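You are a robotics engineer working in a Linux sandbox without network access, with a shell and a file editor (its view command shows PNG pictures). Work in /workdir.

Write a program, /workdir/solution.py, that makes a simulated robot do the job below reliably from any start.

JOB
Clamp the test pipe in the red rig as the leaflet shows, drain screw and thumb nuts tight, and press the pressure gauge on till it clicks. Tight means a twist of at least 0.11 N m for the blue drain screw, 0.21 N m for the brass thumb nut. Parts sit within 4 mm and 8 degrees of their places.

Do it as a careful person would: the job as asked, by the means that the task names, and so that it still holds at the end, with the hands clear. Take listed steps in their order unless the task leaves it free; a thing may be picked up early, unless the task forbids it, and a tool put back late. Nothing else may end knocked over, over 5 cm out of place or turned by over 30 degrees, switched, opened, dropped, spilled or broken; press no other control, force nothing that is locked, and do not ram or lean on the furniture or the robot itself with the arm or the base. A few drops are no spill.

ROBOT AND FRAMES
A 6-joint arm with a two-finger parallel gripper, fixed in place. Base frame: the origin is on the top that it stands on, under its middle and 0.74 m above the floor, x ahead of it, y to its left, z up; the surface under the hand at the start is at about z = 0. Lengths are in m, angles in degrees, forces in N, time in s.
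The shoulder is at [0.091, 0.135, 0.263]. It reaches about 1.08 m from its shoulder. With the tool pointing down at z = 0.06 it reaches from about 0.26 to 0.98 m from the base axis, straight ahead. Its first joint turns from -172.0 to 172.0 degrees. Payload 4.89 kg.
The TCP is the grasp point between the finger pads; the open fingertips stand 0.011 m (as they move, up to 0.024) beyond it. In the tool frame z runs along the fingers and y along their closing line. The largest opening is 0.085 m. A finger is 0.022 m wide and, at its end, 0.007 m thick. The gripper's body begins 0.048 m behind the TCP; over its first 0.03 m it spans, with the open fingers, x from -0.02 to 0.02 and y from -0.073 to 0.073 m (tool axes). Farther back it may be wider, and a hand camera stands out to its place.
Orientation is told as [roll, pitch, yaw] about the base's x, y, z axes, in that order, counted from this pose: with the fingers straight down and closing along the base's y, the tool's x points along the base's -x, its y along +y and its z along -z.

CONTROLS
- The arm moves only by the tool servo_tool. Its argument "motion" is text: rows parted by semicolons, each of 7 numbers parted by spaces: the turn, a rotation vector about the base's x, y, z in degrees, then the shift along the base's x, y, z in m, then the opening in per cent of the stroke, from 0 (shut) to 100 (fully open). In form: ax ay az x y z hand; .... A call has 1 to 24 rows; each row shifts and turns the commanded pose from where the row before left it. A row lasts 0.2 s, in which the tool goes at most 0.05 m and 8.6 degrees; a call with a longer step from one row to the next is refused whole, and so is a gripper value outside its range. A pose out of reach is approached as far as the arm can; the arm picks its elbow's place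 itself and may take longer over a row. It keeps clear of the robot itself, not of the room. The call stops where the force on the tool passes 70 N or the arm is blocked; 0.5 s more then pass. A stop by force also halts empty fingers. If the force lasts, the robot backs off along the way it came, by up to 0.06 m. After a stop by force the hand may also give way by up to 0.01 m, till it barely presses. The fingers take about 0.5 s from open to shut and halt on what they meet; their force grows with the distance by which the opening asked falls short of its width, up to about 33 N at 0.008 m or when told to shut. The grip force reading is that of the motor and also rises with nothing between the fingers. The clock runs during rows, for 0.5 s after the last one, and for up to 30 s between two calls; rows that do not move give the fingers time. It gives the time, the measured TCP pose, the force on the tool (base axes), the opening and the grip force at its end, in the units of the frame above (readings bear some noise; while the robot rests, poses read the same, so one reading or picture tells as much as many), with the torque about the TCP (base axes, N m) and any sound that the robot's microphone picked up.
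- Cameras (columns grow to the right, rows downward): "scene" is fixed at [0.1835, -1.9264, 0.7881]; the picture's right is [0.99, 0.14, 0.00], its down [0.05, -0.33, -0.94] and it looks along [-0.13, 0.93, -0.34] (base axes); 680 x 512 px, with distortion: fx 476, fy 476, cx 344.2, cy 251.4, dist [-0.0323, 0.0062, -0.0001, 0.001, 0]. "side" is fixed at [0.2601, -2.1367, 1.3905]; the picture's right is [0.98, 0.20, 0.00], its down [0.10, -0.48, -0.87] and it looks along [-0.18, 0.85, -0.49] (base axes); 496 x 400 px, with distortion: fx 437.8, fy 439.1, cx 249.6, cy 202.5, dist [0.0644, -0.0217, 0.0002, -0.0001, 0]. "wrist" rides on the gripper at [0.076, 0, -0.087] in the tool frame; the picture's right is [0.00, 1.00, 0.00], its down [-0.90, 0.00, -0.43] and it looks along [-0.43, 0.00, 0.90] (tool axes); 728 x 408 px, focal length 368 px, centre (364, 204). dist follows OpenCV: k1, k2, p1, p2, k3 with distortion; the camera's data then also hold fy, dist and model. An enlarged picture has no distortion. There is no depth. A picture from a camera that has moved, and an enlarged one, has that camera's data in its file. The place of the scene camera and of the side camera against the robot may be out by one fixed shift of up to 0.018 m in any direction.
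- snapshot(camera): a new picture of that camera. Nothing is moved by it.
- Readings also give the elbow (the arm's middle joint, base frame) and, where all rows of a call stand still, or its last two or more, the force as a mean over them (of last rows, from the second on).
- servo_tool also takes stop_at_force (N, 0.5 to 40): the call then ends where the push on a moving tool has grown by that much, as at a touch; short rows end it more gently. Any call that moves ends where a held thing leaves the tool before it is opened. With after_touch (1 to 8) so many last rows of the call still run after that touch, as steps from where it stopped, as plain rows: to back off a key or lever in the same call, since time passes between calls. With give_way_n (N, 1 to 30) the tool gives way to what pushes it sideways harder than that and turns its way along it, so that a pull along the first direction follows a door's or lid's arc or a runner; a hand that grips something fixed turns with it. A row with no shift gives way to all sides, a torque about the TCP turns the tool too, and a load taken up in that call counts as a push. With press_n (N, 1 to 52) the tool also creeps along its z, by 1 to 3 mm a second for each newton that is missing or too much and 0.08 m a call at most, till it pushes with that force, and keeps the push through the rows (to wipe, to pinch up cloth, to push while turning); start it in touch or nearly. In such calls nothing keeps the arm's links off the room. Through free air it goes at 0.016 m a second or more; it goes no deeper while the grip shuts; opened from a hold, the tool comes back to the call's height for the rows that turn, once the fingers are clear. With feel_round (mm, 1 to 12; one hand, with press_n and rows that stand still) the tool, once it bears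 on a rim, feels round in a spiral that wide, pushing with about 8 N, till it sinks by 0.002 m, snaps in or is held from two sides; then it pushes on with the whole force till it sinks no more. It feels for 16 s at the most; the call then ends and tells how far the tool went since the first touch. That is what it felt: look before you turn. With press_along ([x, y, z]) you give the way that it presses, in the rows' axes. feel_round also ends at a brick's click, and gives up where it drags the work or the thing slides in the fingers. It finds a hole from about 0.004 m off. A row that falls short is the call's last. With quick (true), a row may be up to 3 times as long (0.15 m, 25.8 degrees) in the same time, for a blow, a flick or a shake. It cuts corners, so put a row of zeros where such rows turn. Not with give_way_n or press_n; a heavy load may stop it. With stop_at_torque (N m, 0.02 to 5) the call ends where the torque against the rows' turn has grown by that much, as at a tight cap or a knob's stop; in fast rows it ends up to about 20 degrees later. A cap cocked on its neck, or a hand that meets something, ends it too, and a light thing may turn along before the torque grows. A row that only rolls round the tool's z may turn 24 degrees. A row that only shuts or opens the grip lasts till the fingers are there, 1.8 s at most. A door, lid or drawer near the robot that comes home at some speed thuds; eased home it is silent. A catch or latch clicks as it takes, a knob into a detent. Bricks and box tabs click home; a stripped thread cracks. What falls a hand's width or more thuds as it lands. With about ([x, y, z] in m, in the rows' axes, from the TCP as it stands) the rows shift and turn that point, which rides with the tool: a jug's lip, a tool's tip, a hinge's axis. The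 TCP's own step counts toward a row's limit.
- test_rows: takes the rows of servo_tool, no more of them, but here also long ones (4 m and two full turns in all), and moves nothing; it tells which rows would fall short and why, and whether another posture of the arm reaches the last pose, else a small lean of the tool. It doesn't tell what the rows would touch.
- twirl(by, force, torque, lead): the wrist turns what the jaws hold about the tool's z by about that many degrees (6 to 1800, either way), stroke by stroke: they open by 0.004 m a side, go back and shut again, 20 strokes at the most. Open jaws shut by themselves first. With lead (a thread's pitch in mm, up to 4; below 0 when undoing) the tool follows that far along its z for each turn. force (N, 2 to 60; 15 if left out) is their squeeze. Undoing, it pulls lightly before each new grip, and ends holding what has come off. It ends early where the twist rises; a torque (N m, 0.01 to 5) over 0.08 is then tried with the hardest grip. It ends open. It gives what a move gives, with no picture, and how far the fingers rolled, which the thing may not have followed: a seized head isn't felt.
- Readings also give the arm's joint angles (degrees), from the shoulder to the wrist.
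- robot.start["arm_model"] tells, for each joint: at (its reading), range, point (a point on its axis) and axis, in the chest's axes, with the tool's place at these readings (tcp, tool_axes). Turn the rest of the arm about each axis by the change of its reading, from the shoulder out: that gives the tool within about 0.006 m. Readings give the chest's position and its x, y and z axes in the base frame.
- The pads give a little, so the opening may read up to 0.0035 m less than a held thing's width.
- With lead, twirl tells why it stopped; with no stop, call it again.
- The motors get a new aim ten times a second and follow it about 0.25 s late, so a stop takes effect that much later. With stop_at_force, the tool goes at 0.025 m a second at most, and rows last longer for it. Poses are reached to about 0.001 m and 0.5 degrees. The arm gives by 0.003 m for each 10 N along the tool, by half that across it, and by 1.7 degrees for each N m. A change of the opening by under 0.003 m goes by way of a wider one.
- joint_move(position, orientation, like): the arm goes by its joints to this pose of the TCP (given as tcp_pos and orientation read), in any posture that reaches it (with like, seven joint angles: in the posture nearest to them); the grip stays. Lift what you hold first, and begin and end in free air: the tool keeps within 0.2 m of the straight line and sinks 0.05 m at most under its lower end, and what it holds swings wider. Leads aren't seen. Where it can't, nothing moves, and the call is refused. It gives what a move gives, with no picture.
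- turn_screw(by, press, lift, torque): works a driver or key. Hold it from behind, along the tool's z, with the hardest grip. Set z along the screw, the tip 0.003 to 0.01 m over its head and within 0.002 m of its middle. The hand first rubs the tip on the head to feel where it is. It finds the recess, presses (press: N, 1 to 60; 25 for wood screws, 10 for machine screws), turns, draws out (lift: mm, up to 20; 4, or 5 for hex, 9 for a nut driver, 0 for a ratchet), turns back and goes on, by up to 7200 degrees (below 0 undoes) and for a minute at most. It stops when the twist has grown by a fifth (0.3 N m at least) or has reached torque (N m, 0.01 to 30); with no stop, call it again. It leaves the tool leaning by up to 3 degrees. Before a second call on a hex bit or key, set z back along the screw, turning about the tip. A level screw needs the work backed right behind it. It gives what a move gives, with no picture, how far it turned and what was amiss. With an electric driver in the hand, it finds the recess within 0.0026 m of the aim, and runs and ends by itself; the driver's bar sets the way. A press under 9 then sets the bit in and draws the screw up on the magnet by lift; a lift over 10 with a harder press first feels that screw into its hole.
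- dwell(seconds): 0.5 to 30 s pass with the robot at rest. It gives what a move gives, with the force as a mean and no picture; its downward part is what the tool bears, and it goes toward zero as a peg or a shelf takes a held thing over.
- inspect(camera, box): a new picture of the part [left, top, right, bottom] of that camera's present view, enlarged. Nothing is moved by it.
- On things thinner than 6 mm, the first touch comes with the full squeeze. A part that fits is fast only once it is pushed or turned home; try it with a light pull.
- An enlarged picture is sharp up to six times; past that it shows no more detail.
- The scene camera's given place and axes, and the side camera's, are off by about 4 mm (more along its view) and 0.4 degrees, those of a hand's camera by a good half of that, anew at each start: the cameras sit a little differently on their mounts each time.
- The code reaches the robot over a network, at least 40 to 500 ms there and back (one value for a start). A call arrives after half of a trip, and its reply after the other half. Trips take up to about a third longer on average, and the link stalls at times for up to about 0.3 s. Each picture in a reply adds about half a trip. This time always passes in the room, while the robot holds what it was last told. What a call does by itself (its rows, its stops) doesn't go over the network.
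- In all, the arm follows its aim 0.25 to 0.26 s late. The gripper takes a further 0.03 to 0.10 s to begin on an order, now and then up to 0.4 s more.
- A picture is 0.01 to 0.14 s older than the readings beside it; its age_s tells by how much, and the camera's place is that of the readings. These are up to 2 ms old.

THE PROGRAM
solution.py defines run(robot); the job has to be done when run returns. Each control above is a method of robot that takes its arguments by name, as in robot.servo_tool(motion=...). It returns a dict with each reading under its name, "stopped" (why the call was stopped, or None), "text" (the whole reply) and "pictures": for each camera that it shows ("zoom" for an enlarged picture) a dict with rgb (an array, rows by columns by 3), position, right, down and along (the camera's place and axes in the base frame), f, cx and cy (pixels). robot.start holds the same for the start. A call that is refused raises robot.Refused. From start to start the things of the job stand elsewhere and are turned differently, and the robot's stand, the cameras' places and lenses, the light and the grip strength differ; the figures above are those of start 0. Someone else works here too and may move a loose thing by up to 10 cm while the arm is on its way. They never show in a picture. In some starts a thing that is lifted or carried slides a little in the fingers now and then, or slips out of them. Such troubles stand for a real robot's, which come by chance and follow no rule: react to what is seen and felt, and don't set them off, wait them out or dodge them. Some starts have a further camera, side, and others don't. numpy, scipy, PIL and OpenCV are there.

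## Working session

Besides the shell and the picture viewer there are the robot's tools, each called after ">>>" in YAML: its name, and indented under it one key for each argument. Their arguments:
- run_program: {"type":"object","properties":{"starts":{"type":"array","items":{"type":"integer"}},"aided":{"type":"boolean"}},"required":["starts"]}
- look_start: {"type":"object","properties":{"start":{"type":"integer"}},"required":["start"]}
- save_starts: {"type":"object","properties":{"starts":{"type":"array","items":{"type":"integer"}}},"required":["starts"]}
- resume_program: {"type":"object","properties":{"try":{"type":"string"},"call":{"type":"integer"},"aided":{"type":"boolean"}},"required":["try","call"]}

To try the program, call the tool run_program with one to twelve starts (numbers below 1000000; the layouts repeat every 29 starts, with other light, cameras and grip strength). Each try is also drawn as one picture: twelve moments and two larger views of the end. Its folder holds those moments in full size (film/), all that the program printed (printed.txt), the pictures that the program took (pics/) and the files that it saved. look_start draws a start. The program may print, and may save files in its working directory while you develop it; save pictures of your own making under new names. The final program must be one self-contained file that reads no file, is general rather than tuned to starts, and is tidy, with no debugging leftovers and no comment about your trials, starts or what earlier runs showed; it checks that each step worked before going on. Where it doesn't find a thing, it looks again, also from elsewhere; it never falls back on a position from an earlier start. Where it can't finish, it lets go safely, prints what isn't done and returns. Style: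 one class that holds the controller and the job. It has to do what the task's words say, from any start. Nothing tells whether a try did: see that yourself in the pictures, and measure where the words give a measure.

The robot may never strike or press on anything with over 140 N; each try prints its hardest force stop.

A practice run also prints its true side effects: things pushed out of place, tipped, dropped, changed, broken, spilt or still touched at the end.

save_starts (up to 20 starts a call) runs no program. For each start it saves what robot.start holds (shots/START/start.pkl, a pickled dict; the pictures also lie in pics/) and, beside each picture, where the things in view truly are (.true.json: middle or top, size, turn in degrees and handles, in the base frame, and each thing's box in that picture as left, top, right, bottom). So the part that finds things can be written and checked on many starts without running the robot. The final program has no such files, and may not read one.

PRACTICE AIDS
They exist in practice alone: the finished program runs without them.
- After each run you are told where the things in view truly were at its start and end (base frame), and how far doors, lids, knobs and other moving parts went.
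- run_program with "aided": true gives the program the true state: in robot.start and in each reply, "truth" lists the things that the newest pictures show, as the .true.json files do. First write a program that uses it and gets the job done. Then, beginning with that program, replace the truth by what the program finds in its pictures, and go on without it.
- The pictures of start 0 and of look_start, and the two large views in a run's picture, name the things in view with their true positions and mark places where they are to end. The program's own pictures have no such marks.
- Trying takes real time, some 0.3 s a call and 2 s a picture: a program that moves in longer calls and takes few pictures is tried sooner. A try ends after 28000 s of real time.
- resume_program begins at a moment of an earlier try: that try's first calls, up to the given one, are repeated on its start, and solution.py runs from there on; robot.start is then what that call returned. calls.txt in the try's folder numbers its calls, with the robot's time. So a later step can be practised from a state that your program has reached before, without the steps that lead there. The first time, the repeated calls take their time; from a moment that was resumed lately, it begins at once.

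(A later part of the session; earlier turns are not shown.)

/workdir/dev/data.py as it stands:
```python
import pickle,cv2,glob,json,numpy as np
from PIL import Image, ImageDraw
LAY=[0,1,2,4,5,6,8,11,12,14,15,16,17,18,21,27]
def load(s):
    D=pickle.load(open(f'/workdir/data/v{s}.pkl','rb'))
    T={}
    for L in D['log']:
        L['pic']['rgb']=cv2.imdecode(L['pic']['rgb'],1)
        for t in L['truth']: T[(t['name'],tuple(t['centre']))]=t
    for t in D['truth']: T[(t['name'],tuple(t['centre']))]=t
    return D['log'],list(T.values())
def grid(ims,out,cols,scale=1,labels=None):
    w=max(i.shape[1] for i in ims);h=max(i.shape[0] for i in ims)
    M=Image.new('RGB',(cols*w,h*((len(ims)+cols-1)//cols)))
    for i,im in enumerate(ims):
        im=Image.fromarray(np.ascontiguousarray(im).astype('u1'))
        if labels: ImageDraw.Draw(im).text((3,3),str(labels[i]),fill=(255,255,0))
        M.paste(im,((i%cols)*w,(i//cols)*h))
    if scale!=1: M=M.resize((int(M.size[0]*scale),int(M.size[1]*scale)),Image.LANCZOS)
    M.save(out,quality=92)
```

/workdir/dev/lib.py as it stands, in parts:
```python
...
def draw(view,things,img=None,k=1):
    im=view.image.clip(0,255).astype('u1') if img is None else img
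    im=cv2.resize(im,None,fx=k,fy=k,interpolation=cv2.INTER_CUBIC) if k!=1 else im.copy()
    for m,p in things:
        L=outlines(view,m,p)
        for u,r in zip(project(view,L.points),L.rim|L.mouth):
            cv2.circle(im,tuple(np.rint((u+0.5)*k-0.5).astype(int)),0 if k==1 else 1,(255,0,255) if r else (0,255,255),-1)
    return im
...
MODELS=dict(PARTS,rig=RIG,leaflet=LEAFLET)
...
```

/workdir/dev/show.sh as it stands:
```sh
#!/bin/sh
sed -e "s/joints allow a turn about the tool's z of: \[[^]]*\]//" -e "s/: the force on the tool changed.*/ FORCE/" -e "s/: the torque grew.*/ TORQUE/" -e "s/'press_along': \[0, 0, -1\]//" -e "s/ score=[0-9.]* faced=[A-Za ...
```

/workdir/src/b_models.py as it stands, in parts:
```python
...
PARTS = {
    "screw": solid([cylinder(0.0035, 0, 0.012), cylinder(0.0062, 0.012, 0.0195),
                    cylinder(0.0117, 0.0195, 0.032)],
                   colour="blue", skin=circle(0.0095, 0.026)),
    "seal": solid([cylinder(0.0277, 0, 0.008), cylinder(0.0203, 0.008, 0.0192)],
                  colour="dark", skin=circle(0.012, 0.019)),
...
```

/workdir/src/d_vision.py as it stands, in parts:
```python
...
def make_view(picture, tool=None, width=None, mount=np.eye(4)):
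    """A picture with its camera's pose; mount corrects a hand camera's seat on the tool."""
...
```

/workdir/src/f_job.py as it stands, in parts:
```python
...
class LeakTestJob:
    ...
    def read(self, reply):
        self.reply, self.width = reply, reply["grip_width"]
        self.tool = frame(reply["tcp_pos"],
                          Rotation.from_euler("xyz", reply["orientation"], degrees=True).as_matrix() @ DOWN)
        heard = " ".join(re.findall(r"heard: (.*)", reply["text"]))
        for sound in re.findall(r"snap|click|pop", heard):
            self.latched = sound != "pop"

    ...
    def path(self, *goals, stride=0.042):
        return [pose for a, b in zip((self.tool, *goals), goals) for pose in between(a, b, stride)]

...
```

>>> run_program:
  starts: [2,6,11,18,21,23,24,25]
  aided: true

```text
start 2: the program ran to its end; ended at 964 s after 468 calls; force stops 0; side effects: none; picture: runs/024_start2/film.png
truly, at the start (base frame, m): black seal middle [0.196, -0.476, 0.01], turned 8.0 degrees; test pipe middle [0.24, -0.285, 0.04], turned -25.0 degrees; orange plug middle [0.354, -0.19, 0.026], turned 101.0 degrees; clamp bar middle [0.482, -0.386, 0.015], turned -53.0 degrees; black washer middle [0.42, -0.584, 0.004], turned 112.0 degrees; black washer middle [0.257, -0.384, 0.004], turned -147.0 degrees; blue drain screw middle [0.311, -0.307, 0.017], turned 20.0 degrees; brass thumb nut middle [0.564, -0.428, 0.008], turned 117.0 degrees; brass thumb nut middle [0.383, -0.278, 0.008], turned -24.0 degrees; pressure gauge middle [0.294, -0.538, 0.039], turned -156.0 degrees; leaflet middle [0.602, -0.198, 0.133], turned -50.0 degrees
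truly, at the end (base frame, m): black seal middle [0.396, -0.411, 0.026], turned -144.0 degrees; test pipe middle [0.396, -0.41, 0.064], turned 9.0 degrees; orange plug middle [0.396, -0.41, 0.118], turned 88.0 degrees; clamp bar middle [0.395, -0.41, 0.117], turned -45.0 degrees; black washer middle [0.436, -0.451, 0.128], turned 110.0 degrees; black washer middle [0.354, -0.369, 0.127], turned -171.0 degrees; blue drain screw middle [0.347, -0.46, 0.036], turned -84.0 degrees; brass thumb nut middle [0.437, -0.451, 0.14], turned -93.0 degrees; brass thumb nut middle [0.355, -0.369, 0.139], turned -178.0 degrees; pressure gauge middle [0.396, -0.41, 0.168], turned -45.0 degrees; leaflet middle [0.602, -0.198, 0.133], turned -50.0 degrees
screw: tight at 0.18 N m
nut: tight at 0.28 and 0.27 N m
The pipe is clamped and the gauge is on.
calls 468 pictures 47 t 963.8 cpu 69 MB 390

start 6: the program ran to its end; ended at 784 s after 418 calls; force stops 0; side effects: none; picture: runs/024_start6/film.png
truly, at the start (base frame, m): black seal middle [0.471, -0.647, 0.01], turned 4.0 degrees; test pipe middle [0.407, -0.282, 0.04], turned -106.0 degrees; orange plug middle [0.21, -0.4, 0.026], turned 125.0 degrees; clamp bar middle [0.526, -0.431, 0.014], turned 33.0 degrees; black washer middle [0.581, -0.497, 0.004], turned -92.0 degrees; black washer middle [0.286, -0.648, 0.004], turned 128.0 degrees; blue drain screw middle [0.315, -0.165, 0.017], turned 154.0 degrees; brass thumb nut middle [0.543, -0.553, 0.008], turned 109.0 degrees; brass thumb nut middle [0.623, -0.539, 0.008], turned 90.0 degrees; pressure gauge middle [0.596, -0.835, 0.039], turned -45.0 degrees; leaflet middle [0.633, -0.258, 0.133], turned -46.0 degrees
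truly, at the end (base frame, m): black seal middle [0.397, -0.481, 0.026], turned -164.0 degrees; test pipe middle [0.397, -0.48, 0.064], turned -98.0 degrees; orange plug middle [0.397, -0.48, 0.118], turned 144.0 degrees; clamp bar middle [0.396, -0.481, 0.118], turned -45.0 degrees; black washer middle [0.355, -0.44, 0.128], turned -148.0 degrees; black washer middle [0.437, -0.521, 0.128], turned 155.0 degrees; blue drain screw middle [0.347, -0.53, 0.036], turned 0.0 degrees; brass thumb nut middle [0.437, -0.522, 0.14], turned 56.0 degrees; brass thumb nut middle [0.355, -0.44, 0.14], turned 115.0 degrees; pressure gauge middle [0.397, -0.48, 0.169], turned -45.0 degrees; leaflet middle [0.633, -0.258, 0.133], turned -46.0 degrees
screw: tight at 0.24 N m
nut: tight at 0.26 and 0.26 N m
The pipe is clamped and the gauge is on.
calls 418 pictures 41 t 783.6 cpu 60 MB 305

start 11: the program ran to its end; ended at 979 s after 456 calls; force stops 0; side effects: none; picture: runs/024_start11/film.png
truly, at the start (base frame, m): black seal middle [0.245, -0.279, 0.01], turned -17.0 degrees; test pipe middle [0.062, -0.309, 0.04], turned 37.0 degrees; orange plug middle [0.39, -0.255, 0.026], turned 156.0 degrees; clamp bar middle [0.562, -0.383, 0.013], turned -30.0 degrees; black washer middle [0.408, -0.578, 0.004], turned 43.0 degrees; black washer middle [0.58, -0.573, 0.004], turned -137.0 degrees; blue drain screw middle [0.312, -0.219, 0.017], turned 95.0 degrees; brass thumb nut middle [0.27, -0.48, 0.008], turned 44.0 degrees; brass thumb nut middle [0.314, -0.655, 0.008], turned -35.0 degrees; pressure gauge middle [0.496, -0.61, 0.039], turned -30.0 degrees; leaflet middle [0.677, -0.233, 0.133], turned -46.0 degrees
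truly, at the end (base frame, m): black seal middle [0.396, -0.411, 0.026], turned -170.0 degrees; test pipe middle [0.396, -0.411, 0.064], turned 165.0 degrees; orange plug middle [0.396, -0.411, 0.118], turned 150.0 degrees; clamp bar middle [0.395, -0.41, 0.117], turned -46.0 degrees; black washer middle [0.436, -0.451, 0.127], turned 29.0 degrees; black washer middle [0.354, -0.369, 0.127], turned 173.0 degrees; blue drain screw middle [0.347, -0.46, 0.036], turned -62.0 degrees; brass thumb nut middle [0.355, -0.369, 0.139], turned -145.0 degrees; brass thumb nut middle [0.437, -0.451, 0.139], turned 96.0 degrees; pressure gauge middle [0.396, -0.411, 0.168], turned -45.0 degrees; leaflet middle [0.677, -0.233, 0.133], turned -46.0 degrees
screw: tight at 0.34 N m
Trying again, as the bar doesn't slide in.
Trying again, as the bar doesn't slide in.
nut: tight at 0.40 and 0.32 N m
The pipe is clamped and the gauge is on.
calls 456 pictures 47 t 979.3 cpu 65 MB 383

start 18: the program ran to its end; ended at 1434 s after 677 calls; force stops 0; side effects: none; picture: runs/024_start18/film.png
truly, at the start (base frame, m): black seal middle [0.27, -0.344, 0.01], turned 138.0 degrees; test pipe middle [0.359, -0.076, 0.04], turned 132.0 degrees; orange plug middle [0.346, -0.284, 0.026], turned -146.0 degrees; clamp bar middle [0.513, -0.364, 0.018], turned -45.0 degrees; black washer middle [0.535, -0.314, 0.004], turned -20.0 degrees; black washer middle [0.651, -0.576, 0.004], turned -157.0 degrees; blue drain screw middle [0.161, -0.383, 0.017], turned 12.0 degrees; brass thumb nut middle [0.27, -0.472, 0.008], turned -21.0 degrees; brass thumb nut middle [0.566, -0.607, 0.008], turned 105.0 degrees; pressure gauge middle [0.663, -0.48, 0.039], turned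 33.0 degrees; leaflet middle [0.64, -0.225, 0.133], turned -46.0 degrees
truly, at the end (base frame, m): black seal middle [0.27, -0.344, 0.01], turned 138.0 degrees; test pipe middle [0.359, -0.076, 0.04], turned 132.0 degrees; orange plug middle [0.346, -0.284, 0.026], turned -146.0 degrees; clamp bar middle [0.513, -0.364, 0.018], turned -45.0 degrees; black washer middle [0.651, -0.576, 0.004], turned -157.0 degrees; blue drain screw middle [0.248, -0.603, 0.01], turned -95.0 degrees; brass thumb nut middle [0.27, -0.472, 0.008], turned -21.0 degrees; brass thumb nut middle [0.566, -0.607, 0.008], turned 105.0 degrees; pressure gauge middle [0.663, -0.48, 0.039], turned 33.0 degrees
Trying again, as the screw could not be gripped.
Trying again, as the screw could not be gripped.
Trying again, as the screw could not be gripped.
Trying again, as the screw could not be gripped.
Stopped, as the screw could not be gripped. Not done: screw, seal, pipe, plug, bar, washer, nut, gauge.
calls 677 pictures 220 t 1434.0 cpu 237 MB 450

start 21: the program ran to its end; ended at 954 s after 490 calls; force stops 0; side effects: none; picture: runs/024_start21/film.png
truly, at the start (base frame, m): black seal middle [0.223, -0.544, 0.01], turned -65.0 degrees; test pipe middle [0.144, -0.248, 0.04], turned -53.0 degrees; orange plug middle [0.325, -0.296, 0.026], turned -144.0 degrees; clamp bar middle [0.652, -0.614, 0.013], turned -51.0 degrees; blue drain screw middle [0.28, -0.381, 0.017], turned -145.0 degrees; brass thumb nut middle [0.47, -0.629, 0.008], turned 99.0 degrees; brass thumb nut middle [0.552, -0.541, 0.008], turned 106.0 degrees; pressure gauge middle [0.649, -0.503, 0.039], turned 150.0 degrees
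truly, at the end (base frame, m): black seal middle [0.396, -0.482, 0.026], turned 138.0 degrees; test pipe middle [0.396, -0.482, 0.064], turned -25.0 degrees; orange plug middle [0.396, -0.482, 0.118], turned -152.0 degrees; clamp bar middle [0.396, -0.481, 0.117], turned -46.0 degrees; blue drain screw middle [0.347, -0.53, 0.036], turned 79.0 degrees; brass thumb nut middle [0.437, -0.522, 0.139], turned -89.0 degrees; brass thumb nut middle [0.355, -0.44, 0.139], turned -113.0 degrees; pressure gauge middle [0.396, -0.482, 0.168], turned -45.0 degrees; leaflet middle [0.611, -0.232, 0.133], turned -45.0 degrees
screw: tight at 0.36 N m
Trying again, as the washer doesn't slide in.
nut: tight at 0.29 and 0.27 N m
The pipe is clamped and the gauge is on.
calls 490 pictures 56 t 953.5 cpu 87 MB 378

start 23: the program ran to its end; ended at 833 s after 427 calls; force stops 0; side effects: none; picture: runs/024_start23/film.png
truly, at the start (base frame, m): black seal middle [0.504, -0.231, 0.01], turned -155.0 degrees; test pipe middle [0.348, -0.365, 0.04], turned -5.0 degrees; orange plug middle [0.46, -0.576, 0.026], turned -114.0 degrees; clamp bar middle [0.401, -0.261, 0.006], turned -40.0 degrees; black washer middle [0.597, -0.25, 0.004], turned 177.0 degrees; black washer middle [0.585, -0.363, 0.004], turned -154.0 degrees; blue drain screw middle [0.365, -0.104, 0.017], turned -109.0 degrees; brass thumb nut middle [0.66, -0.576, 0.008], turned 176.0 degrees; brass thumb nut middle [0.712, -0.467, 0.008], turned -65.0 degrees; pressure gauge middle [0.653, -0.686, 0.039], turned 75.0 degrees
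truly, at the end (base frame, m): black seal middle [0.537, -0.411, 0.026], turned -1.0 degrees; test pipe middle [0.538, -0.411, 0.064], turned 45.0 degrees; orange plug middle [0.538, -0.411, 0.118], turned -98.0 degrees; clamp bar middle [0.538, -0.41, 0.118], turned -45.0 degrees; black washer middle [0.579, -0.451, 0.128], turned -148.0 degrees; black washer middle [0.496, -0.369, 0.128], turned -70.0 degrees; blue drain screw middle [0.488, -0.46, 0.036], turned 123.0 degrees; brass thumb nut middle [0.578, -0.451, 0.14], turned 171.0 degrees; brass thumb nut middle [0.496, -0.369, 0.14], turned 51.0 degrees; pressure gauge middle [0.538, -0.411, 0.169], turned -45.0 degrees; leaflet middle [0.77, -0.206, 0.133], turned -46.0 degrees
Trying again, as the screw doesn't get tight.
screw: tight at 0.18 N m
Trying again, as the bar doesn't slide in.
nut: tight at 0.26 and 0.35 N m
The pipe is clamped and the gauge is on.
calls 427 pictures 44 t 832.8 cpu 62 MB 322

start 24: the program ran to its end; ended at 875 s after 486 calls; force stops 0; side effects: none; picture: runs/024_start24/film.png
truly, at the start (base frame, m): black seal middle [0.311, -0.169, 0.01], turned 81.0 degrees; test pipe middle [0.197, -0.295, 0.04], turned 4.0 degrees; orange plug middle [0.354, -0.297, 0.026], turned -16.0 degrees; clamp bar middle [0.491, -0.562, 0.006], turned 26.0 degrees; black washer middle [0.249, -0.575, 0.004], turned 88.0 degrees; black washer middle [0.33, -0.585, 0.004], turned 121.0 degrees; blue drain screw middle [0.201, -0.545, 0.017], turned 2.0 degrees; brass thumb nut middle [0.588, -0.402, 0.008], turned 55.0 degrees; brass thumb nut middle [0.55, -0.468, 0.008], turned 43.0 degrees; pressure gauge middle [0.346, -0.713, 0.039], turned -40.0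 degrees
truly, at the end (base frame, m): black seal middle [0.361, -0.446, 0.026], turned -85.0 degrees; test pipe middle [0.36, -0.446, 0.064], turned 32.0 degrees; orange plug middle [0.36, -0.446, 0.118], turned -25.0 degrees; clamp bar middle [0.361, -0.446, 0.117], turned 134.0 degrees; black washer middle [0.401, -0.487, 0.127], turned 109.0 degrees; blue drain screw middle [0.311, -0.495, 0.036], turned -144.0 degrees; brass thumb nut middle [0.402, -0.486, 0.139], turned 116.0 degrees; brass thumb nut middle [0.32, -0.404, 0.139], turned -111.0 degrees; pressure gauge middle [0.36, -0.446, 0.168], turned -45.0 degrees; leaflet middle [0.536, -0.158, 0.133], turned -45.0 degrees
screw: tight at 0.17 N m
Trying again, as the washer doesn't slide in.
nut: tight at 0.26 and 0.31 N m
The pipe is clamped and the gauge is on.
calls 486 pictures 44 t 875.0 cpu 64 MB 377

start 25: the program ran to its end; ended at 1878 s after 1246 calls; force stops 0; side effects: none; picture: runs/024_start25/film.png
truly, at the start (base frame, m): black seal middle [0.621, -0.182, 0.01], turned 177.0 degrees; test pipe middle [0.328, -0.098, 0.04], turned 155.0 degrees; orange plug middle [0.421, 0.044, 0.026], turned -125.0 degrees; clamp bar middle [0.764, 0.045, 0.006], turned -49.0 degrees; black washer middle [0.514, -0.253, 0.004], turned 86.0 degrees; blue drain screw middle [0.329, -0.28, 0.017], turned -173.0 degrees; brass thumb nut middle [0.81, -0.136, 0.008], turned -26.0 degrees; brass thumb nut middle [0.587, -0.268, 0.008], turned 35.0 degrees; pressure gauge middle [1.009, 0.037, 0.039], turned 120.0 degrees; leaflet middle [0.627, 0.255, 0.133], turned 0.0 degrees
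truly, at the end (base frame, m): black seal middle [0.57, -0.06, 0.026], turned 44.0 degrees; test pipe middle [0.57, -0.06, 0.064], turned -131.0 degrees; orange plug middle [0.57, -0.06, 0.118], turned -144.0 degrees; clamp bar middle [0.571, -0.06, 0.118], turned 1.0 degrees; blue drain screw middle [0.57, -0.13, 0.036], turned 8.0 degrees; brass thumb nut middle [0.81, -0.136, 0.008], turned -26.0 degrees; brass thumb nut middle [0.587, -0.268, 0.008], turned 35.0 degrees; pressure gauge middle [1.009, 0.037, 0.039], turned 120.0 degrees
Trying again, as the screw doesn't get tight.
screw: tight at 0.29 N m
Trying again, as the washer has left the fingers.
Trying again, as the washer could not be gripped.
Trying again, as the washer could not be gripped.
Trying again, as the washer could not be gripped.
Trying again, as the washer could not be gripped.
Stopped, as the washer could not be gripped. Not done: washer, nut, gauge.
calls 1246 pictures 347 t 1877.5 cpu 329 MB 437
```

```bash
cd /workdir; cat dev/brief.sh; dev/brief.sh runs/024_start18/log.txt 200 | grep -v "test " | head -70
```

```text
#!/bin/sh
/workdir/dev/show.sh "$1" | grep -E "^(CASE|DROP|RECOV|FAILED)|!!|=> (confirm|look_round|approach|pick_up|measure_hold|drag_out|face_gauge)|left the|test |heard" | sed -e 's/^\.*=> //' -e 's/ cpu[0-9]*//' -e 's/\.[0-9]\([ )]\)/\1/g' -e 's/ offset=0\(.000\)\?//' -e 's/approach {([^)]*)y[-0-9]* t[.0-9]*/hold/' -e 's/servo.*heard/heard/' | cut -c1-${2:-170}
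hold width=0.025 lean=0.000 cost=0.004} direct
confirm True {screw (161 -384 0)y0 t0.0} TRUE [((161 -383 0) 12 0)]
hold width=0.025 lean=0.000 cost=0.002} direct
pick_up False
hold width=0.025 lean=0.000 cost=0.074} direct
look_round None {screw (116 -394 11)y15 t90.0}[90 66] TRUE [((101 -398 13) -75 90)]
confirm False {screw (161 -384 0)y0 t0.0} TRUE [((101 -398 13) -75 90)]
hold width=0.025 lean=100.001 cost=16.868} aside
confirm True {screw (116 -395 11)y7 t90.0} TRUE [((101 -398 13) -75 90)]
hold width=0.025 lean=100.001 cost=16.672} aside
pick_up True
measure_hold None in tool (25 0 13) tilt -79 was (25 0 13) base (259 -608 95)y129 t66 TRUE [((250 -597 103) -55 66)]
look_round None {screw (259 -613 3)y142 t66.0}[66 90 0] TRUE [((248 -603 10) -95 66)]
hold width=0.025 lean=20.997 cost=3.628} aside
look_round None {screw (259 -613 3)y142 t66.0}[66 90 0] TRUE [((248 -603 10) -95 66)]
confirm False {screw (259 -613 3)y142 t66.0} TRUE [((248 -603 10) -95 66)]
hold width=0.025 lean=20.996 cost=3.628} aside
look_round None {screw (259 -613 3)y141 t66.0}[66 90 0] TRUE [((248 -603 10) -95 66)]
confirm False {screw (259 -613 3)y142 t66.0} TRUE [((248 -603 10) -95 66)]
hold width=0.025 lean=20.998 cost=3.627} aside
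look_round None {screw (259 -612 3)y143 t66.0}[66 75 0] TRUE [((248 -603 10) -95 66)]
confirm False {screw (259 -613 3)y141 t66.0} TRUE [((248 -603 10) -95 66)]
hold width=0.025 lean=20.996 cost=3.631} aside
look_round None {screw (259 -613 3)y142 t66.0}[66 90 0] TRUE [((248 -603 10) -95 66)]
confirm False {screw (259 -612 3)y143 t66.0} TRUE [((248 -603 10) -95 66)]
hold width=0.025 lean=20.996 cost=3.629} aside
look_round None {screw (259 -613 3)y142 t66.0}[66 90 0] TRUE [((248 -603 10) -95 66)]
confirm False {screw (259 -613 3)y142 t66.0} TRUE [((248 -603 10) -95 66)]
hold width=0.025 lean=20.995 cost=3.630} aside
look_round None {screw (259 -613 3)y141 t66.0}[66 0 75] TRUE [((248 -603 10) -95 66)]
confirm False {screw (259 -613 3)y142 t66.0} TRUE [((248 -603 10) -95 66)]
hold width=0.025 lean=20.995 cost=3.626} aside
look_round None {screw (259 -612 3)y142 t66.0}[66 90 0] TRUE [((248 -603 10) -95 66)]
confirm False {screw (259 -613 3)y141 t66.0} TRUE [((248 -603 10) -95 66)]
hold width=0.025 lean=20.997 cost=3.630} aside
look_round None {screw (259 -612 3)y143 t66.0}[66 90 0] TRUE [((248 -603 10) -95 66)]
confirm False {screw (259 -612 3)y142 t66.0} TRUE [((248 -603 10) -95 66)]
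hold width=0.025 lean=20.998 cost=3.631} aside
look_round None {screw (259 -612 3)y142 t66.0}[66 90 0] TRUE [((248 -603 10) -95 66)]
confirm False {screw (259 -612 3)y143 t66.0} TRUE [((248 -603 10) -95 66)]
hold width=0.025 lean=20.998 cost=3.630} aside
look_round None {screw (259 -612 3)y142 t66.0}[66 0 90] TRUE [((248 -603 10) -95 66)]
confirm False {screw (259 -612 3)y142 t66.0} TRUE [((248 -603 10) -95 66)]
hold width=0.025 lean=20.997 cost=3.631} aside
look_round None {screw (259 -612 3)y142 t66.0}[66 90 0] TRUE [((248 -603 10) -95 66)]
confirm False {screw (259 -612 3)y142 t66.0} TRUE [((248 -603 10) -95 66)]
..!! fetch RuntimeError(the screw could not be gripped)
.!! fit_part RuntimeError(the screw could not be gripped)
hold width=0.025 lean=20.996 cost=3.628} aside
look_round None {screw (259 -612 3)y144 t63.0}[63 90 0] TRUE [((248 -603 10) -95 66)]
confirm False {screw (259 -612 3)y142 t66.0} TRUE [((248 -603 10) -95 66)]
hold width=0.025 lean=17.962 cost=3.124} aside
look_round None {screw (259 -612 3)y142 t66.0}[66 0 88] TRUE [((248 -603 10) -95 66)]
confirm False {screw (259 -612 3)y144 t63.0} TRUE [((248 -603 10) -95 66)]
hold width=0.025 lean=20.996 cost=3.630} aside
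look_round None {screw (259 -612 3)y142 t66.0}[66 90 2] TRUE [((248 -603 10) -95 66)]
confirm False {screw (259 -612 3)y142 t66.0} TRUE [((248 -603 10) -95 66)]
hold width=0.025 lean=20.997 cost=3.630} aside
look_round None {screw (259 -612 3)y143 t66.0}[66 0 90] TRUE [((248 -603 10) -95 66)]
confirm False {screw (259 -612 3)y142 t66.0} TRUE [((248 -603 10) -95 66)]
hold width=0.025 lean=20.996 cost=3.634} aside
look_round None {screw (259 -612 3)y143 t66.0}[66 90 0] TRUE [((248 -603 10) -95 66)]
confirm False {screw (259 -612 3)y143 t66.0} TRUE [((248 -603 10) -95 66)]
hold width=0.025 lean=20.995 cost=3.631} aside
look_round None {screw (259 -612 3)y142 t66.0}[66 90 0] TRUE [((248 -603 10) -95 66)]
confirm False {screw (259 -612 3)y143 t66.0} TRUE [((248 -603 10) -95 66)]
hold width=0.025 lean=20.999 cost=3.630} aside
look_round None {screw (259 -612 3)y142 t66.0}[66 90 0] TRUE [((248 -603 10) -95 66)]
confirm False {screw (259 -612 3)y142 t66.0} TRUE [((248 -603 10) -95 66)]
hold width=0.025 lean=20.997 cost=3.630} aside
```

```bash
cd /workdir && grep -n "fit_part\|!!" runs/024_start25/log.txt | head -40; cat dev/lib.py
```

```text
57:fit_part {kind=screw}
184:.!! tighten RuntimeError("the screw doesn't get tight")
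212:fit_part {kind=seal}
244:fit_part {kind=pipe}
276:fit_part {kind=plug}
307:fit_part {kind=bar}
338:fit_part {kind=washer}
356:..!! feed RuntimeError('the washer has left the fingers')
357:.!! fit_part RuntimeError('the washer has left the fingers')
358:fit_part {kind=washer}
391:fit_part {kind=washer}
613:..!! fetch RuntimeError('the washer could not be gripped')
614:.!! fit_part RuntimeError('the washer could not be gripped')
615:fit_part {kind=washer}
876:..!! fetch RuntimeError('the washer could not be gripped')
877:.!! fit_part RuntimeError('the washer could not be gripped')
878:fit_part {kind=washer}
1143:..!! fetch RuntimeError('the washer could not be gripped')
1144:.!! fit_part RuntimeError('the washer could not be gripped')
1145:fit_part {kind=washer}
1359:..!! fetch RuntimeError('the washer could not be gripped')
1360:.!! fit_part RuntimeError('the washer could not be gripped')
1361:fit_part {kind=washer}
1620:..!! fetch RuntimeError('the washer could not be gripped')
1621:.!! fit_part RuntimeError('the washer could not be gripped')
import sys,glob,time; sys.path.insert(0,'/workdir/dev')
from data import *
for f in sorted(glob.glob('/workdir/src/[a-f]_*.py')): exec(compile(open(f).read(),f,'exec'))
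np.set_printoptions(precision=4,suppress=True,linewidth=170)
def draw(view,things,img=None,k=1):
    im=view.image.clip(0,255).astype('u1') if img is None else img
    im=cv2.resize(im,None,fx=k,fy=k,interpolation=cv2.INTER_CUBIC) if k!=1 else im.copy()
    for m,p in things:
        L=outlines(view,m,p)
        for u,r in zip(project(view,L.points),L.rim|L.mouth):
            cv2.circle(im,tuple(np.rint((u+0.5)*k-0.5).astype(int)),0 if k==1 else 1,(255,0,255) if r else (0,255,255),-1)
    return im
def views_of(log,mount=np.eye(4)): return [make_view(L['pic'],frame(L['p'],L['R']),L['w'],mount) for L in log]
KIND={'blue drain screw':'screw','black seal':'seal','test pipe':'pipe','orange plug':'plug','clamp bar':'bar','black washer':'washer','brass thumb nut':'nut','pressure gauge':'gauge','leaflet':'leaflet'}
def true_pose(t):
    return frame((*t['centre'][:2],t['centre'][2]-t['size'][2]/2 if t['foot_top_z'][0]>0.001 or t['tilt']>1 else 0),turn(Z,t['yaw']))
def yaw_of(p): return np.degrees(np.arctan2(p[1,0],p[0,0]))
MODELS=dict(PARTS,rig=RIG,leaflet=LEAFLET)
def record(run):
    D=pickle.load(open(f'/workdir/runs/{run}/rec.pkl','rb'))
    for r in D['rec']:
        r['pic']['rgb']=cv2.imdecode(r['pic']['rgb'],1); r['view']=make_view(r['pic'],r['tool'],r['w'],D['mount'])
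    D['things']=[(MODELS[k],p) for k,p in D['fixed']]
    return D
def job_at(D,i):
    r=D['rec'][i]; job=LeakTestJob(SimpleNamespace(start=pickle.load(open('/workdir/shots/0/start.pkl','rb'))))
    job.tool=r['tool']; job.rig=D['rig']; job.mount=D['mount']; job.fixed=D['things'][:max(2,r['nfixed'])]
    job.loose=[SimpleNamespace(kind=k,pose=p,faced=True,score=1,views=[]) for k,p in r['loose']]
    job.note_bare_table([q['view'] for q in D['rec'][:i+1] if q['tag'] not in('measure_hold','sits')]); return job
def mapimg(H,c,half=0.25):
    u,v=np.rint(cells(np.array(c))).astype(int); n=int(half/CELL)
    return cv2.applyColorMap((np.sqrt(H[max(0,v-n):v+n,max(0,u-n):u+n].clip(0,0.3)/0.3)*255).astype('u1'),cv2.COLORMAP_TURBO)[::-1,:,::-1]
```

```bash
cd /workdir && dev/show.sh runs/024_start25/log.txt | sed -n '336,440p' | cut -c1-210; grep -n "look " runs/024_start18/log.txt | head -24
```

```text
 #220 look 31 sits
.=> sits (569.8 -60.2 112.0)y-180 t0.3 TRUE [((569.0 -60.0 112.0) 0.0 0)] cpu56
fit_part {washer}
.fetch washer [36] 0
..approach {washer (420.7 -71.1 0.0)y-1 t0.0} [36] 0 [0]
 #222 t416 servo12 (418.4 -73.0 122.0) o [0.0 0.1 38.5] j -71.4 F [0.2 -0.4 1.1] T [0.02 0.04 0.02] w85.2 g0
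..=> approach {(0.0 0.0 25.8)y-140 t180.0 width=0.021 lean=0.000 offset=0 cost=0.124} direct cpu57
..confirm {washer (420.7 -71.1 0.0)y-1 t0.0}
 #223 look 32 confirm
..=> confirm True {washer (420.6 -70.5 0.1)y-1 t0.0} TRUE [((514.0 -253.0 0.0) 86.0 0) ((421.0 -70.0 0.0) -52.0 0)] cpu57
..approach {washer (420.6 -70.5 0.1)y-1 t0.0} [36] 0 [0]
..=> approach {(0.0 0.0 25.8)y-140 t180.0 width=0.021 lean=0.000 offset=0 cost=0.001} direct cpu58
..pick_up {washer (420.6 -70.5 0.1)y-1 t0.0} {(0.0 0.0 25.8)y-140 t180.0 width=0.021 lean=0.000 offset=0 cost=0.001}
 #225 t418 servo1 (421.2 -69.8 122.0) o [-0.1 0.0 38.9] j -71.1 F [0.2 0.3 -0.6] T [-0.01 0.0 -0.02] w35.4 g0
 #226 t422 servo20 {stop_at_force: 5} (421.4 -69.2 28.7) o [-0.1 0.0 38.9] j -71.0 F [-0.5 0.0 -1.2] T [-0.02 -0.01 0.03] w35.4 g0
 #227 t423 servo1 (421.4 -69.2 28.8) o [-0.1 0.0 38.9] j -71.0 F [0.25 0.11 0.46] T [0.0 0.05 -0.01] w21.8 g41
 #228 t425 servo3 {stop_at_force: 15} (421.8 -69.7 41.1) u12.4 o [-0.1 0.0 38.9] j -71.0 F [-0.5 1.2 -0.6] T [0.01 0.01 0.0] w21.8 g41
..=> pick_up True cpu58
.feed {washer}
 #230 t427 servo18 (419.5 -70.2 181.4) u152.7 o [-0.5 -0.1 38.8] j -71.3 F [0.0 0.0 -0.1] T [0.02 -0.02 0.01] w0.2 g30 stopped in row 7: the held thing left the tool; the commanded pose is now the measured one
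..!! feed RuntimeError(the washer has left the fingers)
.!! fit_part RuntimeError(the washer has left the fingers)
fit_part {washer}
.fetch washer [36] 0
..approach {washer (515.2 -253.4 0.0)y1 t0.0} [36] 0 [0]
 #232 t431 servo11 (515.5 -253.5 123.9) o [0.0 -0.3 31.3] j -75.4 F [-0.1 0.5 -0.2] T [0.01 0.01 0.0] w85.3 g0
..=> approach {(0.0 0.0 25.8)y-150 t180.0 width=0.021 lean=0.000 offset=0 cost=0.010} direct cpu59
..confirm {washer (515.2 -253.4 0.0)y1 t0.0}
 #233 look 33 confirm
..=> confirm True {washer (515.0 -253.7 0.0)y0 t0.0} TRUE [((514.0 -253.0 0.0) 86.0 0)] cpu60
..approach {washer (515.0 -253.7 0.0)y0 t0.0} [36] 0 [0]
..=> approach {(0.0 0.0 25.8)y-150 t180.0 width=0.021 lean=0.000 offset=0 cost=0.003} direct cpu60
..pick_up {washer (515.0 -253.7 0.0)y0 t0.0} {(0.0 0.0 25.8)y-150 t180.0 width=0.021 lean=0.000 offset=0 cost=0.003}
 #235 t434 servo1 (514.6 -253.9 123.9) o [0.3 0.3 30.4] j -74.4 F [-0.2 0.2 -0.3] T [0.02 -0.02 0.0] w35.5 g0
 #236 t438 servo20 {stop_at_force: 5} (515.4 -253.6 27.0) o [-0.1 0.1 30.4] j -74.4 F [0.7 -1.1 0.1] T [-0.01 -0.05 0.01] w35.5 g0
 #237 t439 servo1 (515.4 -253.6 27.1) o [-0.1 0.0 30.4] j -74.4 F [0.15 -0.35 0.16] T [0.0 0.03 0.04] w22.0 g41
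 #238 t440 servo3 {stop_at_force: 15} (515.2 -253.5 37.8) u10.7 o [-0.1 0.0 30.4] j -74.4 F [0.1 0.9 0.5] T [-0.02 -0.02 -0.01] w22.0 g40
..=> pick_up True cpu61
.feed {washer}
 #240 t445 servo17 (513.6 -60.6 198.3) u171.2 o [-0.2 0.2 -19.9] j -4.6 F [0.15 0.36 -0.46] T [0.02 0.0 0.03] w22.0 g41
..measure_hold
 #241 look 34 measure_hold
..=> measure_hold None in tool (-1.4 -0.1 29.0) tilt -0.3 was (0.4 0.0 27.1) base (514.8 -61.2 169.3)y-50 t0.6 TRUE [((513.0 -60.0 171.0) 35.0 0)] cpu61
 #242 t446 servo1 (509.3 -60.4 186.9) u157.9 o [0.2 -0.4 -19.9] j -5.1 F [-0.4 0.1 -0.4] T [-0.04 -0.01 0.01] w22.0 g40
 #243 t447 servo13 {stop_at_force: 4} (508.3 -61.1 177.6) u148.6 o [0.2 -0.4 -19.9] j -5.2 F [0.6 -1.0 0.7] T [0.02 0.02 0.01] w22.0 g41 stopped in row 6 FORCE
 #244 t450 servo12 {press_n: 6 give_way_n: 2 } (509.5 -61.7 177.5) u148.5 o [0.2 -0.5 -19.9] j -5.2 F [-1.12 0.32 5.4] T [0.07 0.01 0.0] w22.0 g41
 #245 t456 servo12 {press_n: 8 feel_round: 3 } (511.6 -60.8 147.8) u118.9 o [0.7 -1.5 -20.3] j -5.0 F [0.7 1.14 3.85] T [0.0 -0.04 0.0] w22.0 g40 the tool went since the first touch: [0.002 0.0008 -0.0296] stop
.=> feed True cpu61
.let_go
 #246 t457 servo1 (511.5 -60.8 147.7) o [0.7 -1.4 -20.3] j -5.0 F [0.24 0.09 0.47] T [0.0 0.0 -0.03] w36.6 g0
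 #247 t458 servo2 (509.2 -60.7 219.9) o [0.7 -1.6 -20.3] j -5.1 F [0.5 -0.5 -0.3] T [0.01 -0.03 0.02] w36.6 g0
 #248 t459 servo1 (509.2 -60.8 219.5) o [0.7 -1.5 -20.3] j -5.1 F [0.03 0.29 -0.39] T [0.0 -0.03 0.05] w85.5 g0
.sits {washer} (512.1 -60.8 124.0)y-50 t0.0
 #249 look 35 sits
.=> sits (512.9 -60.5 124.1)y-50 t0.1 TRUE [((513.0 -60.0 124.0) 34.0 0)] cpu61
fit_part {washer}
.fetch washer [36] 0
..look_round washer (515.0 -253.7 0.0)
 #251 t462 servo11 (578.2 -292.5 204.0) o [-2.8 37.5 -41.7] j 0.3 F [0.0 -0.4 0.0] T [-0.02 -0.01 0.02] w85.5 g0
 #252 look 36 look_at
 #254 t465 servo10 (468.9 -244.7 216.3) o [9.1 7.6 -53.5] j 1.3 F [-0.39 0.24 -0.02] T [-0.04 0.0 0.03] w85.5 g0
 #255 look 37 look_at
..=> look_round None TRUE [] cpu63
..look_round washer (570.3 -160.7 -0.0)
 #257 t470 servo11 (640.7 -186.5 207.9) o [-2.4 37.5 -26.8] j -1.8 F [-0.4 0.1 0.5] T [0.01 -0.01 0.01] w85.5 g0
 #258 look 38 look_at
 #260 t473 servo10 (519.8 -158.5 214.6) o [8.0 7.1 -38.7] j -0.4 F [-0.41 0.2 -0.05] T [-0.01 0.0 -0.03] w85.5 g0
 #261 look 39 look_at
..=> look_round None TRUE [((513.0 -60.0 124.0) 34.0 0)] cpu66
..look_round washer (570.8 -360.7 -0.0)
 #263 t478 servo11 (629.8 -407.4 208.3) o [-1.4 37.4 -41.1] j -3.3 F [0.3 0.5 0.3] T [-0.02 -0.01 0.01] w85.5 g0
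 #264 look 40 look_at
 #266 t481 servo10 (525.6 -340.5 215.6) o [6.8 6.8 -54.1] j 1.5 F [-0.09 0.33 -0.25] T [-0.02 -0.01 -0.01] w85.5 g0
 #267 look 41 look_at
..=> look_round None {washer (277.6 -437.6 11.0)y-90 t84.1}[84] {kind=washer (322.3 -437.5 11.0)y-90 t83.9 score=0.283 faced=False}[84] TRUE [] cpu68
..approach {washer (277.6 -437.6 11.0)y-90 t84.1} [36] 0 [0]
 #269 t487 servo15 (275.8 -452.4 125.9) o [0.3 38.1 -89.7] j 5.7 F [-0.3 -0.2 0.8] T [-0.01 -0.01 -0.02] w85.5 g0
..=> approach {(-16.9 0.0 17.3)y180 t133.9 width=0.021 lean=46.141 offset=0 cost=45.236} aside cpu69
..confirm {washer (277.6 -437.6 11.0)y-90 t84.1}
 #270 look 42 confirm
...look_round washer (277.6 -437.6 11.0) [1]
 #272 t489 servo9 (310.1 -507.4 206.4) o [-2.0 37.3 -71.1] j -3.5 F [0.29 0.11 -0.22] T [0.02 0.01 0.01] w85.5 g0
 #273 look 43 look_at
 #275 t492 servo10 (244.9 -398.8 215.6) o [7.6 7.0 -84.0] j -3.1 F [-0.34 0.2 0.01] T [-0.03 0.03 0.02] w85.5 g0
 #276 look 44 look_at
...=> look_round None {washer (322.3 -437.5 11.0)y-90 t83.9}[84] TRUE [] cpu71
..=> confirm False {washer (277.6 -437.6 11.0)y-90 t84.1} TRUE [] cpu71
..approach {washer (322.3 -437.5 11.0)y-90 t83.9} [36] 0 [0]
 #278 t498 servo12 (321.4 -455.8 125.9) o [0.3 38.1 -90.2] j 9.2 F [-0.6 0.0 0.4] T [0.03 0.03 0.0] w85.5 g0
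..=> approach {(-16.8 0.0 17.3)y180 t134.1 width=0.021 lean=45.928 offset=0 cost=44.746} aside cpu71
..confirm {washer (322.3 -437.5 11.0)y-90 t83.9}
 #279 look 45 confirm
...look_round washer (322.3 -437.5 11.0) [1]
 #281 t500 servo9 (358.7 -505.3 205.9) o [-2.9 37.5 -71.7] j 0.2 F [0.29 -0.5 0.3] T [0.01 0.04 0.01] w85.5 g0
 #282 look 46 look_at
 #284 t503 servo10 (285.1 -403.2 216.4) o [8.9 7.3 -83.5] j 0.8 F [-0.39 -0.03 -0.36] T [-0.02 0.0 -0.01] w85.5 g0
 #285 look 47 look_at
...=> look_round None TRUE [] cpu74
..=> confirm False {washer (322.3 -437.5 11.0)y-90 t83.9} TRUE [] cpu74
..look_round washer (322.3 -437.5 11.0)
 #287 t508 servo10 (356.0 -505.4 206.7) o [-2.8 37.2 -71.9] j 0.1 F [0.9 -1.0 0.2] T [-0.02 -0.01 -0.01] w85.5 g0
 #288 look 48 look_at
 #290 t511 servo10 (282.4 -402.7 214.4) o [9.2 7.7 -83.9] j 0.7 F [-0.38 0.17 -0.1] T [0.02 -0.02 0.01] w85.5 g0
 #291 look 49 look_at
..=> look_round None TRUE [] cpu76
4:    #3 look 0 locate_rig
6:    #5 look 1 survey
8:    #7 look 2 survey
10:    #9 look 3 survey
12:    #11 look 4 survey
15:    #15 look 5 look_at
17:    #18 look 6 look_at
19:    #21 look 7 look_at
21:    #24 look 8 look_at
40:    #28 look 9 confirm
55:    #37 look 10 confirm
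58:    #40 look 11 look_at
60:    #43 look 12 look_at
67:    #46 look 13 confirm
80:    #54 look 14 measure_hold
91:    #63 look 15 look_at
93:    #66 look 16 look_at
99:    #69 look 17 confirm
102:    #72 look 18 look_at
104:    #75 look 19 look_at
111:    #78 look 20 confirm
114:    #81 look 21 look_at
116:    #84 look 22 look_at
123:    #87 look 23 confirm
```

```bash
cd /workdir && dev/show.sh runs/024_start25/log.txt | sed -n '150,211p' | cut -c1-200
```

```text
.twist {screw}
 #111 t227 servo1 (568.8 -131.2 61.7) o [0.5 1.0 40.3] j -69.2 F [-0.23 0.13 -0.32] T [0.02 0.01 0.03] w37.3 g0
 #112 t229 servo8 (572.4 -132.4 62.5) o [-0.1 -0.4 135.5] j -164.7 F [-2.5 -1.87 0.68] T [-0.08 0.07 0.01] w24.6 g41
 #113 t235 servo24 {stop_at_torque: 0.16} (567.9 -131.8 62.2) o [0.5 1.1 39.5] j -68.4 F [-19.2 -3.0 3.8] T [-0.07 0.24 0.04] w24.6 g40
.=> twist 0.000 cpu43
.twist {screw}
 #114 t237 servo1 (567.9 -131.8 62.2) o [0.5 1.1 39.5] j -68.4 F [-0.06 0.18 -0.07] T [0.03 -0.02 0.01] w36.4 g0
 #115 t239 servo8 (572.9 -132.3 61.2) o [0.3 -1.0 136.0] j -165.1 F [-7.85 -7.06 2.36] T [-0.22 0.21 0.06] w24.7 g41
 #116 t245 servo24 {stop_at_torque: 0.16} (568.6 -131.8 60.7) o [0.8 1.5 40.0] j -68.7 F [-26.9 -6.9 2.8] T [-0.13 0.34 0.08] w24.5 g41
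.=> twist 0.000 cpu43
.twist {screw}
 #117 t246 servo1 (568.6 -131.8 60.6) o [0.8 1.5 40.1] j -68.8 F [-0.3 0.06 0.18] T [0.02 -0.02 -0.02] w36.4 g0
 #118 t249 servo8 (573.2 -132.6 62.5) o [0.4 -1.3 135.9] j -165.0 F [-11.65 -8.66 2.59] T [-0.19 0.29 0.09] w24.8 g41
 #119 t254 servo24 {stop_at_torque: 0.16} (569.4 -130.6 62.0) o [0.6 1.9 39.9] j -68.2 F [-27.8 -8.4 5.5] T [-0.2 0.54 0.05] w24.6 g41
.=> twist 0.000 cpu43
.twist {screw}
 #120 t256 servo1 (569.4 -130.6 62.0) o [0.6 1.9 40.0] j -68.4 F [-0.35 -0.08 0.14] T [0.01 -0.01 0.03] w36.6 g0
 #121 t258 servo8 (574.2 -133.7 62.8) o [0.4 -1.4 135.7] j -164.9 F [-12.0 -10.56 3.58] T [-0.07 0.13 0.08] w24.4 g41
 #122 t265 servo24 {stop_at_torque: 0.16} (570.4 -130.1 61.5) o [0.9 1.9 39.7] j -68.0 F [-24.7 -10.5 4.8] T [-0.26 0.43 0.02] w24.4 g41
.=> twist 0.000 cpu43
.twist {screw}
 #123 t267 servo1 (570.4 -130.1 61.4) o [0.9 1.9 39.7] j -68.1 F [-0.08 -0.22 0.24] T [0.02 0.0 -0.04] w36.4 g0
 #124 t269 servo8 (575.0 -134.4 63.5) o [0.8 -1.6 136.2] j -165.2 F [-10.91 -9.05 2.3] T [-0.28 0.29 0.11] w24.8 g40
 #125 t275 servo24 {stop_at_torque: 0.16} (570.5 -130.2 61.8) o [1.1 2.9 40.2] j -68.2 F [-27.5 -7.7 5.8] T [-0.24 0.45 0.03] w24.3 g41
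.=> twist 0.000 cpu43
.twist {screw}
 #126 t276 servo1 (570.5 -130.2 61.8) o [1.1 2.9 40.4] j -68.3 F [0.01 0.01 0.36] T [0.02 0.0 0.03] w36.3 g0
 #128 t279 servo9 (578.1 -130.3 89.5) o [-0.6 -1.9 38.6] j -68.0 F [-0.3 -0.5 -0.4] T [0.03 0.02 0.0] w36.3 g0
 #129 t280 servo6 {stop_at_force: 8} (569.6 -130.7 59.4) o [-0.1 -0.1 39.2] j -68.3 F [-0.5 0.4 1.2] T [0.03 0.02 -0.01] w36.3 g0
 #130 t283 servo8 (570.9 -130.9 60.4) o [0.1 0.3 135.8] j -164.8 F [-1.5 -1.23 0.34] T [-0.03 0.01 0.01] w24.5 g41
 #131 t289 servo24 {stop_at_torque: 0.16} (569.4 -130.7 59.7) o [-0.3 0.4 52.4] j -81.4 F [-0.1 0.1 -0.2] T [-0.02 0.0 -0.12] w24.5 g42 stopped in row 22 TORQUE
 #132 t290 servo2 (569.3 -130.7 59.7) o [-0.3 0.4 50.0] j -78.9 F [-0.6 0.2 -0.3] T [-0.01 0.01 0.17] w24.5 g41
 #133 t291 dwell {seconds: 0.5} (569.4 -130.7 59.7) o [-0.3 0.5 49.9] j -78.8 F [-0.32 0.2 0.41] T [0.04 0.03 0.18] w24.5 g41
.=> twist 0.175 cpu43
.!! tighten RuntimeError("the screw doesnt get tight")
tighten [1]
.run_down {screw} 320
 #134 t292 servo1 (569.3 -130.7 59.6) o [-0.3 0.5 49.4] j -78.4 F [-0.15 0.26 -0.34] T [0.02 -0.01 -0.03] w37.1 g0
 #135 t294 servo7 (570.2 -130.5 61.7) o [-0.1 -0.2 135.8] j -165.0 F [1.57 1.57 0.1] T [0.03 -0.02 0.04] w24.2 g18
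 #136 t295 servo7 {stop_at_torque: 0.1} (570.1 -130.4 61.7) o [-0.2 -0.3 132.9] j -162.1 F [0.9 -0.2 0.1] T [0.04 0.01 -0.01] w24.7 g18 stopped in row 2 TORQUE
.=> run_down True cpu43
.twist {screw}
 #137 t296 servo1 (570.1 -130.4 61.7) o [-0.2 -0.3 132.9] j -162.1 F [-0.01 0.08 0.03] T [-0.01 -0.01 -0.01] w36.5 g0
 #138 t298 servo4 (570.9 -130.7 61.8) o [0.2 0.2 135.9] j -164.9 F [0.4 -0.69 0.14] T [-0.11 0.04 -0.09] w24.3 g41
 #139 t299 servo24 {stop_at_torque: 0.16} (570.9 -130.7 61.8) o [0.2 0.2 134.3] j -163.3 F [-0.2 0.2 -0.7] T [-0.01 0.0 -0.13] w24.3 g41 stopped in row 2 TORQUE
 #140 t300 servo2 (570.9 -130.8 61.8) o [0.2 0.2 132.2] j -161.1 F [-0.1 0.2 0.1] T [-0.04 -0.01 0.21] w24.3 g40
 #141 t301 dwell {seconds: 0.5} (570.9 -130.8 61.8) o [0.2 0.2 132.1] j -161.1 F [-0.28 -0.53 -0.04] T [-0.01 0.0 0.18] w24.3 g41
.=> twist 0.195 cpu44
.twist {screw}
 #142 t302 servo1 (570.9 -130.8 61.8) o [0.2 0.2 131.6] j -160.6 F [-0.19 0.33 -0.06] T [0.01 0.0 0.0] w37.1 g0
 #143 t304 servo4 (570.1 -130.1 61.9) o [0.2 0.2 136.2] j -165.1 F [0.59 0.72 0.63] T [0.01 -0.01 0.0] w24.8 g41
 #144 t304 servo24 {stop_at_torque: 0.16} (569.9 -130.0 61.8) o [0.0 0.2 134.3] j -163.3 F [-0.4 0.0 0.1] T [0.05 -0.01 -0.13] w24.4 g41 stopped in row 2 TORQUE
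 #145 t305 servo2 (569.9 -130.0 61.8) o [0.0 0.2 132.3] j -161.3 F [-0.2 0.0 0.0] T [0.02 0.0 0.28] w24.4 g41
 #146 t306 dwell {seconds: 0.5} (569.9 -130.0 61.8) o [0.1 0.2 132.2] j -161.2 F [0.2 0.18 -0.16] T [0.0 0.03 0.29] w24.4 g41
.=> twist 0.285 cpu44
.let_go
 #147 t307 servo1 (569.9 -130.0 61.8) o [0.1 0.2 131.7] j -160.7 F [0.01 0.21 0.19] T [0.01 0.0 0.01] w38.3 g0
 #148 t308 servo2 (567.7 -131.5 133.0) o [0.0 0.2 131.7] j -161.0 F [-0.1 0.8 -0.4] T [-0.02 -0.05 0.03] w38.3 g0
 #149 t310 servo1 (567.7 -131.8 132.9) o [0.1 0.2 131.7] j -161.0 F [0.18 0.15 0.09] T [-0.03 0.01 -0.01] w85.2 g0
.sits {screw} (570.3 -130.7 19.0)y0 t0.0
 #150 look 19 sits
.=> sits (570.3 -130.7 19.0)y0 t0.0 TRUE [((570.0 -130.0 19.5) 8.0 0)] cpu44
```

```bash
cd /workdir && export OMP_NUM_THREADS=1 && grep -o "TRUE.*" runs/024_start25/log.txt | sort | uniq -c | sort -rn | head -12; dev/brief.sh runs/024_start25/log.txt 150 | grep "confirm" | awk '{print $2,$3,$4,$5,$6}' | sort | uniq -c | sort -rn | head -20; cat > /tmp/v.py <<'E'
import sys; sys.path.insert(0,'/workdir/dev')
from lib import *
def sheet(items,name,cols=3):
    ims=[]
    for im in items: ims.append(im)
    while len(ims)%cols: ims.append(np.zeros_like(ims[0]))
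    cv2.imwrite('/workdir/view/'+name,np.vstack([np.hstack(ims[i:i+cols]) for i in range(0,len(ims),cols)])[:,:,::-1])
def rec_part(run,ids):
    D=pickle.load(open(f'/workdir/runs/{run}/rec.pkl','rb'))
    for i in ids:
        r=D['rec'][i]; r['pic']['rgb']=cv2.imdecode(r['pic']['rgb'],1); r['view']=make_view(r['pic'],r['tool'],r['w'],D['mount'])
    D['things']=[(MODELS[k],p) for k,p in D['fixed']]
    return D
E
cat > /tmp/a.py <<'E'
exec(open('/tmp/v.py').read())
D=rec_part('024_start25',[32,40,41,42]); E=rec_part('024_start18',[13,17])
ims=[draw(D['rec'][i]['view'],[(PARTS[k],p) for k,p in D['rec'][i]['loose'] if k=='washer']) for i in (32,40,41,42)]
ims+=[draw(E['rec'][i]['view'],[(PARTS[k],p) for k,p in E['rec'][i]['loose'] if k=='screw']) for i in (13,17)]
sheet(ims,'a.png',2)
E
python3 /tmp/a.py
```

```text
      2 TRUE [] cpu98
      2 TRUE [] cpu96
      2 TRUE [] cpu93
      2 TRUE [] cpu90
      2 TRUE [] cpu87
      2 TRUE [] cpu83
      2 TRUE [] cpu80
      2 TRUE [] cpu74
      2 TRUE [] cpu71
      2 TRUE [] cpu329
      2 TRUE [] cpu327
      2 TRUE [] cpu321
      2 False {washer (141 -438 11)y-90
      1 True {washer (651 -446 12)y-90
      1 True {washer (515 -253 0)y0
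      1 True {washer (420 -70 0)y-1
      1 True {washer (185 -435 11)y93
      1 True {seal (620 -182 0)y3
      1 True {screw (329 -280 0)y-1
      1 True {plug (421 43 -0)y-1
      1 True {pipe (328 -98 -0)y-4
      1 True {bar (763 44 0)y132
      1 False {washer (879 -441 11)y104
      1 False {washer (876 -442 11)y103
      1 False {washer (873 -442 11)y104
      1 False {washer (870 -442 11)y106
      1 False {washer (869 -452 11)y103
      1 False {washer (869 -443 11)y103
      1 False {washer (869 -441 11)y102
      1 False {washer (831 -451 11)y100
      1 False {washer (685 -437 14)y-89
      1 False {washer (651 -446 12)y-90
```

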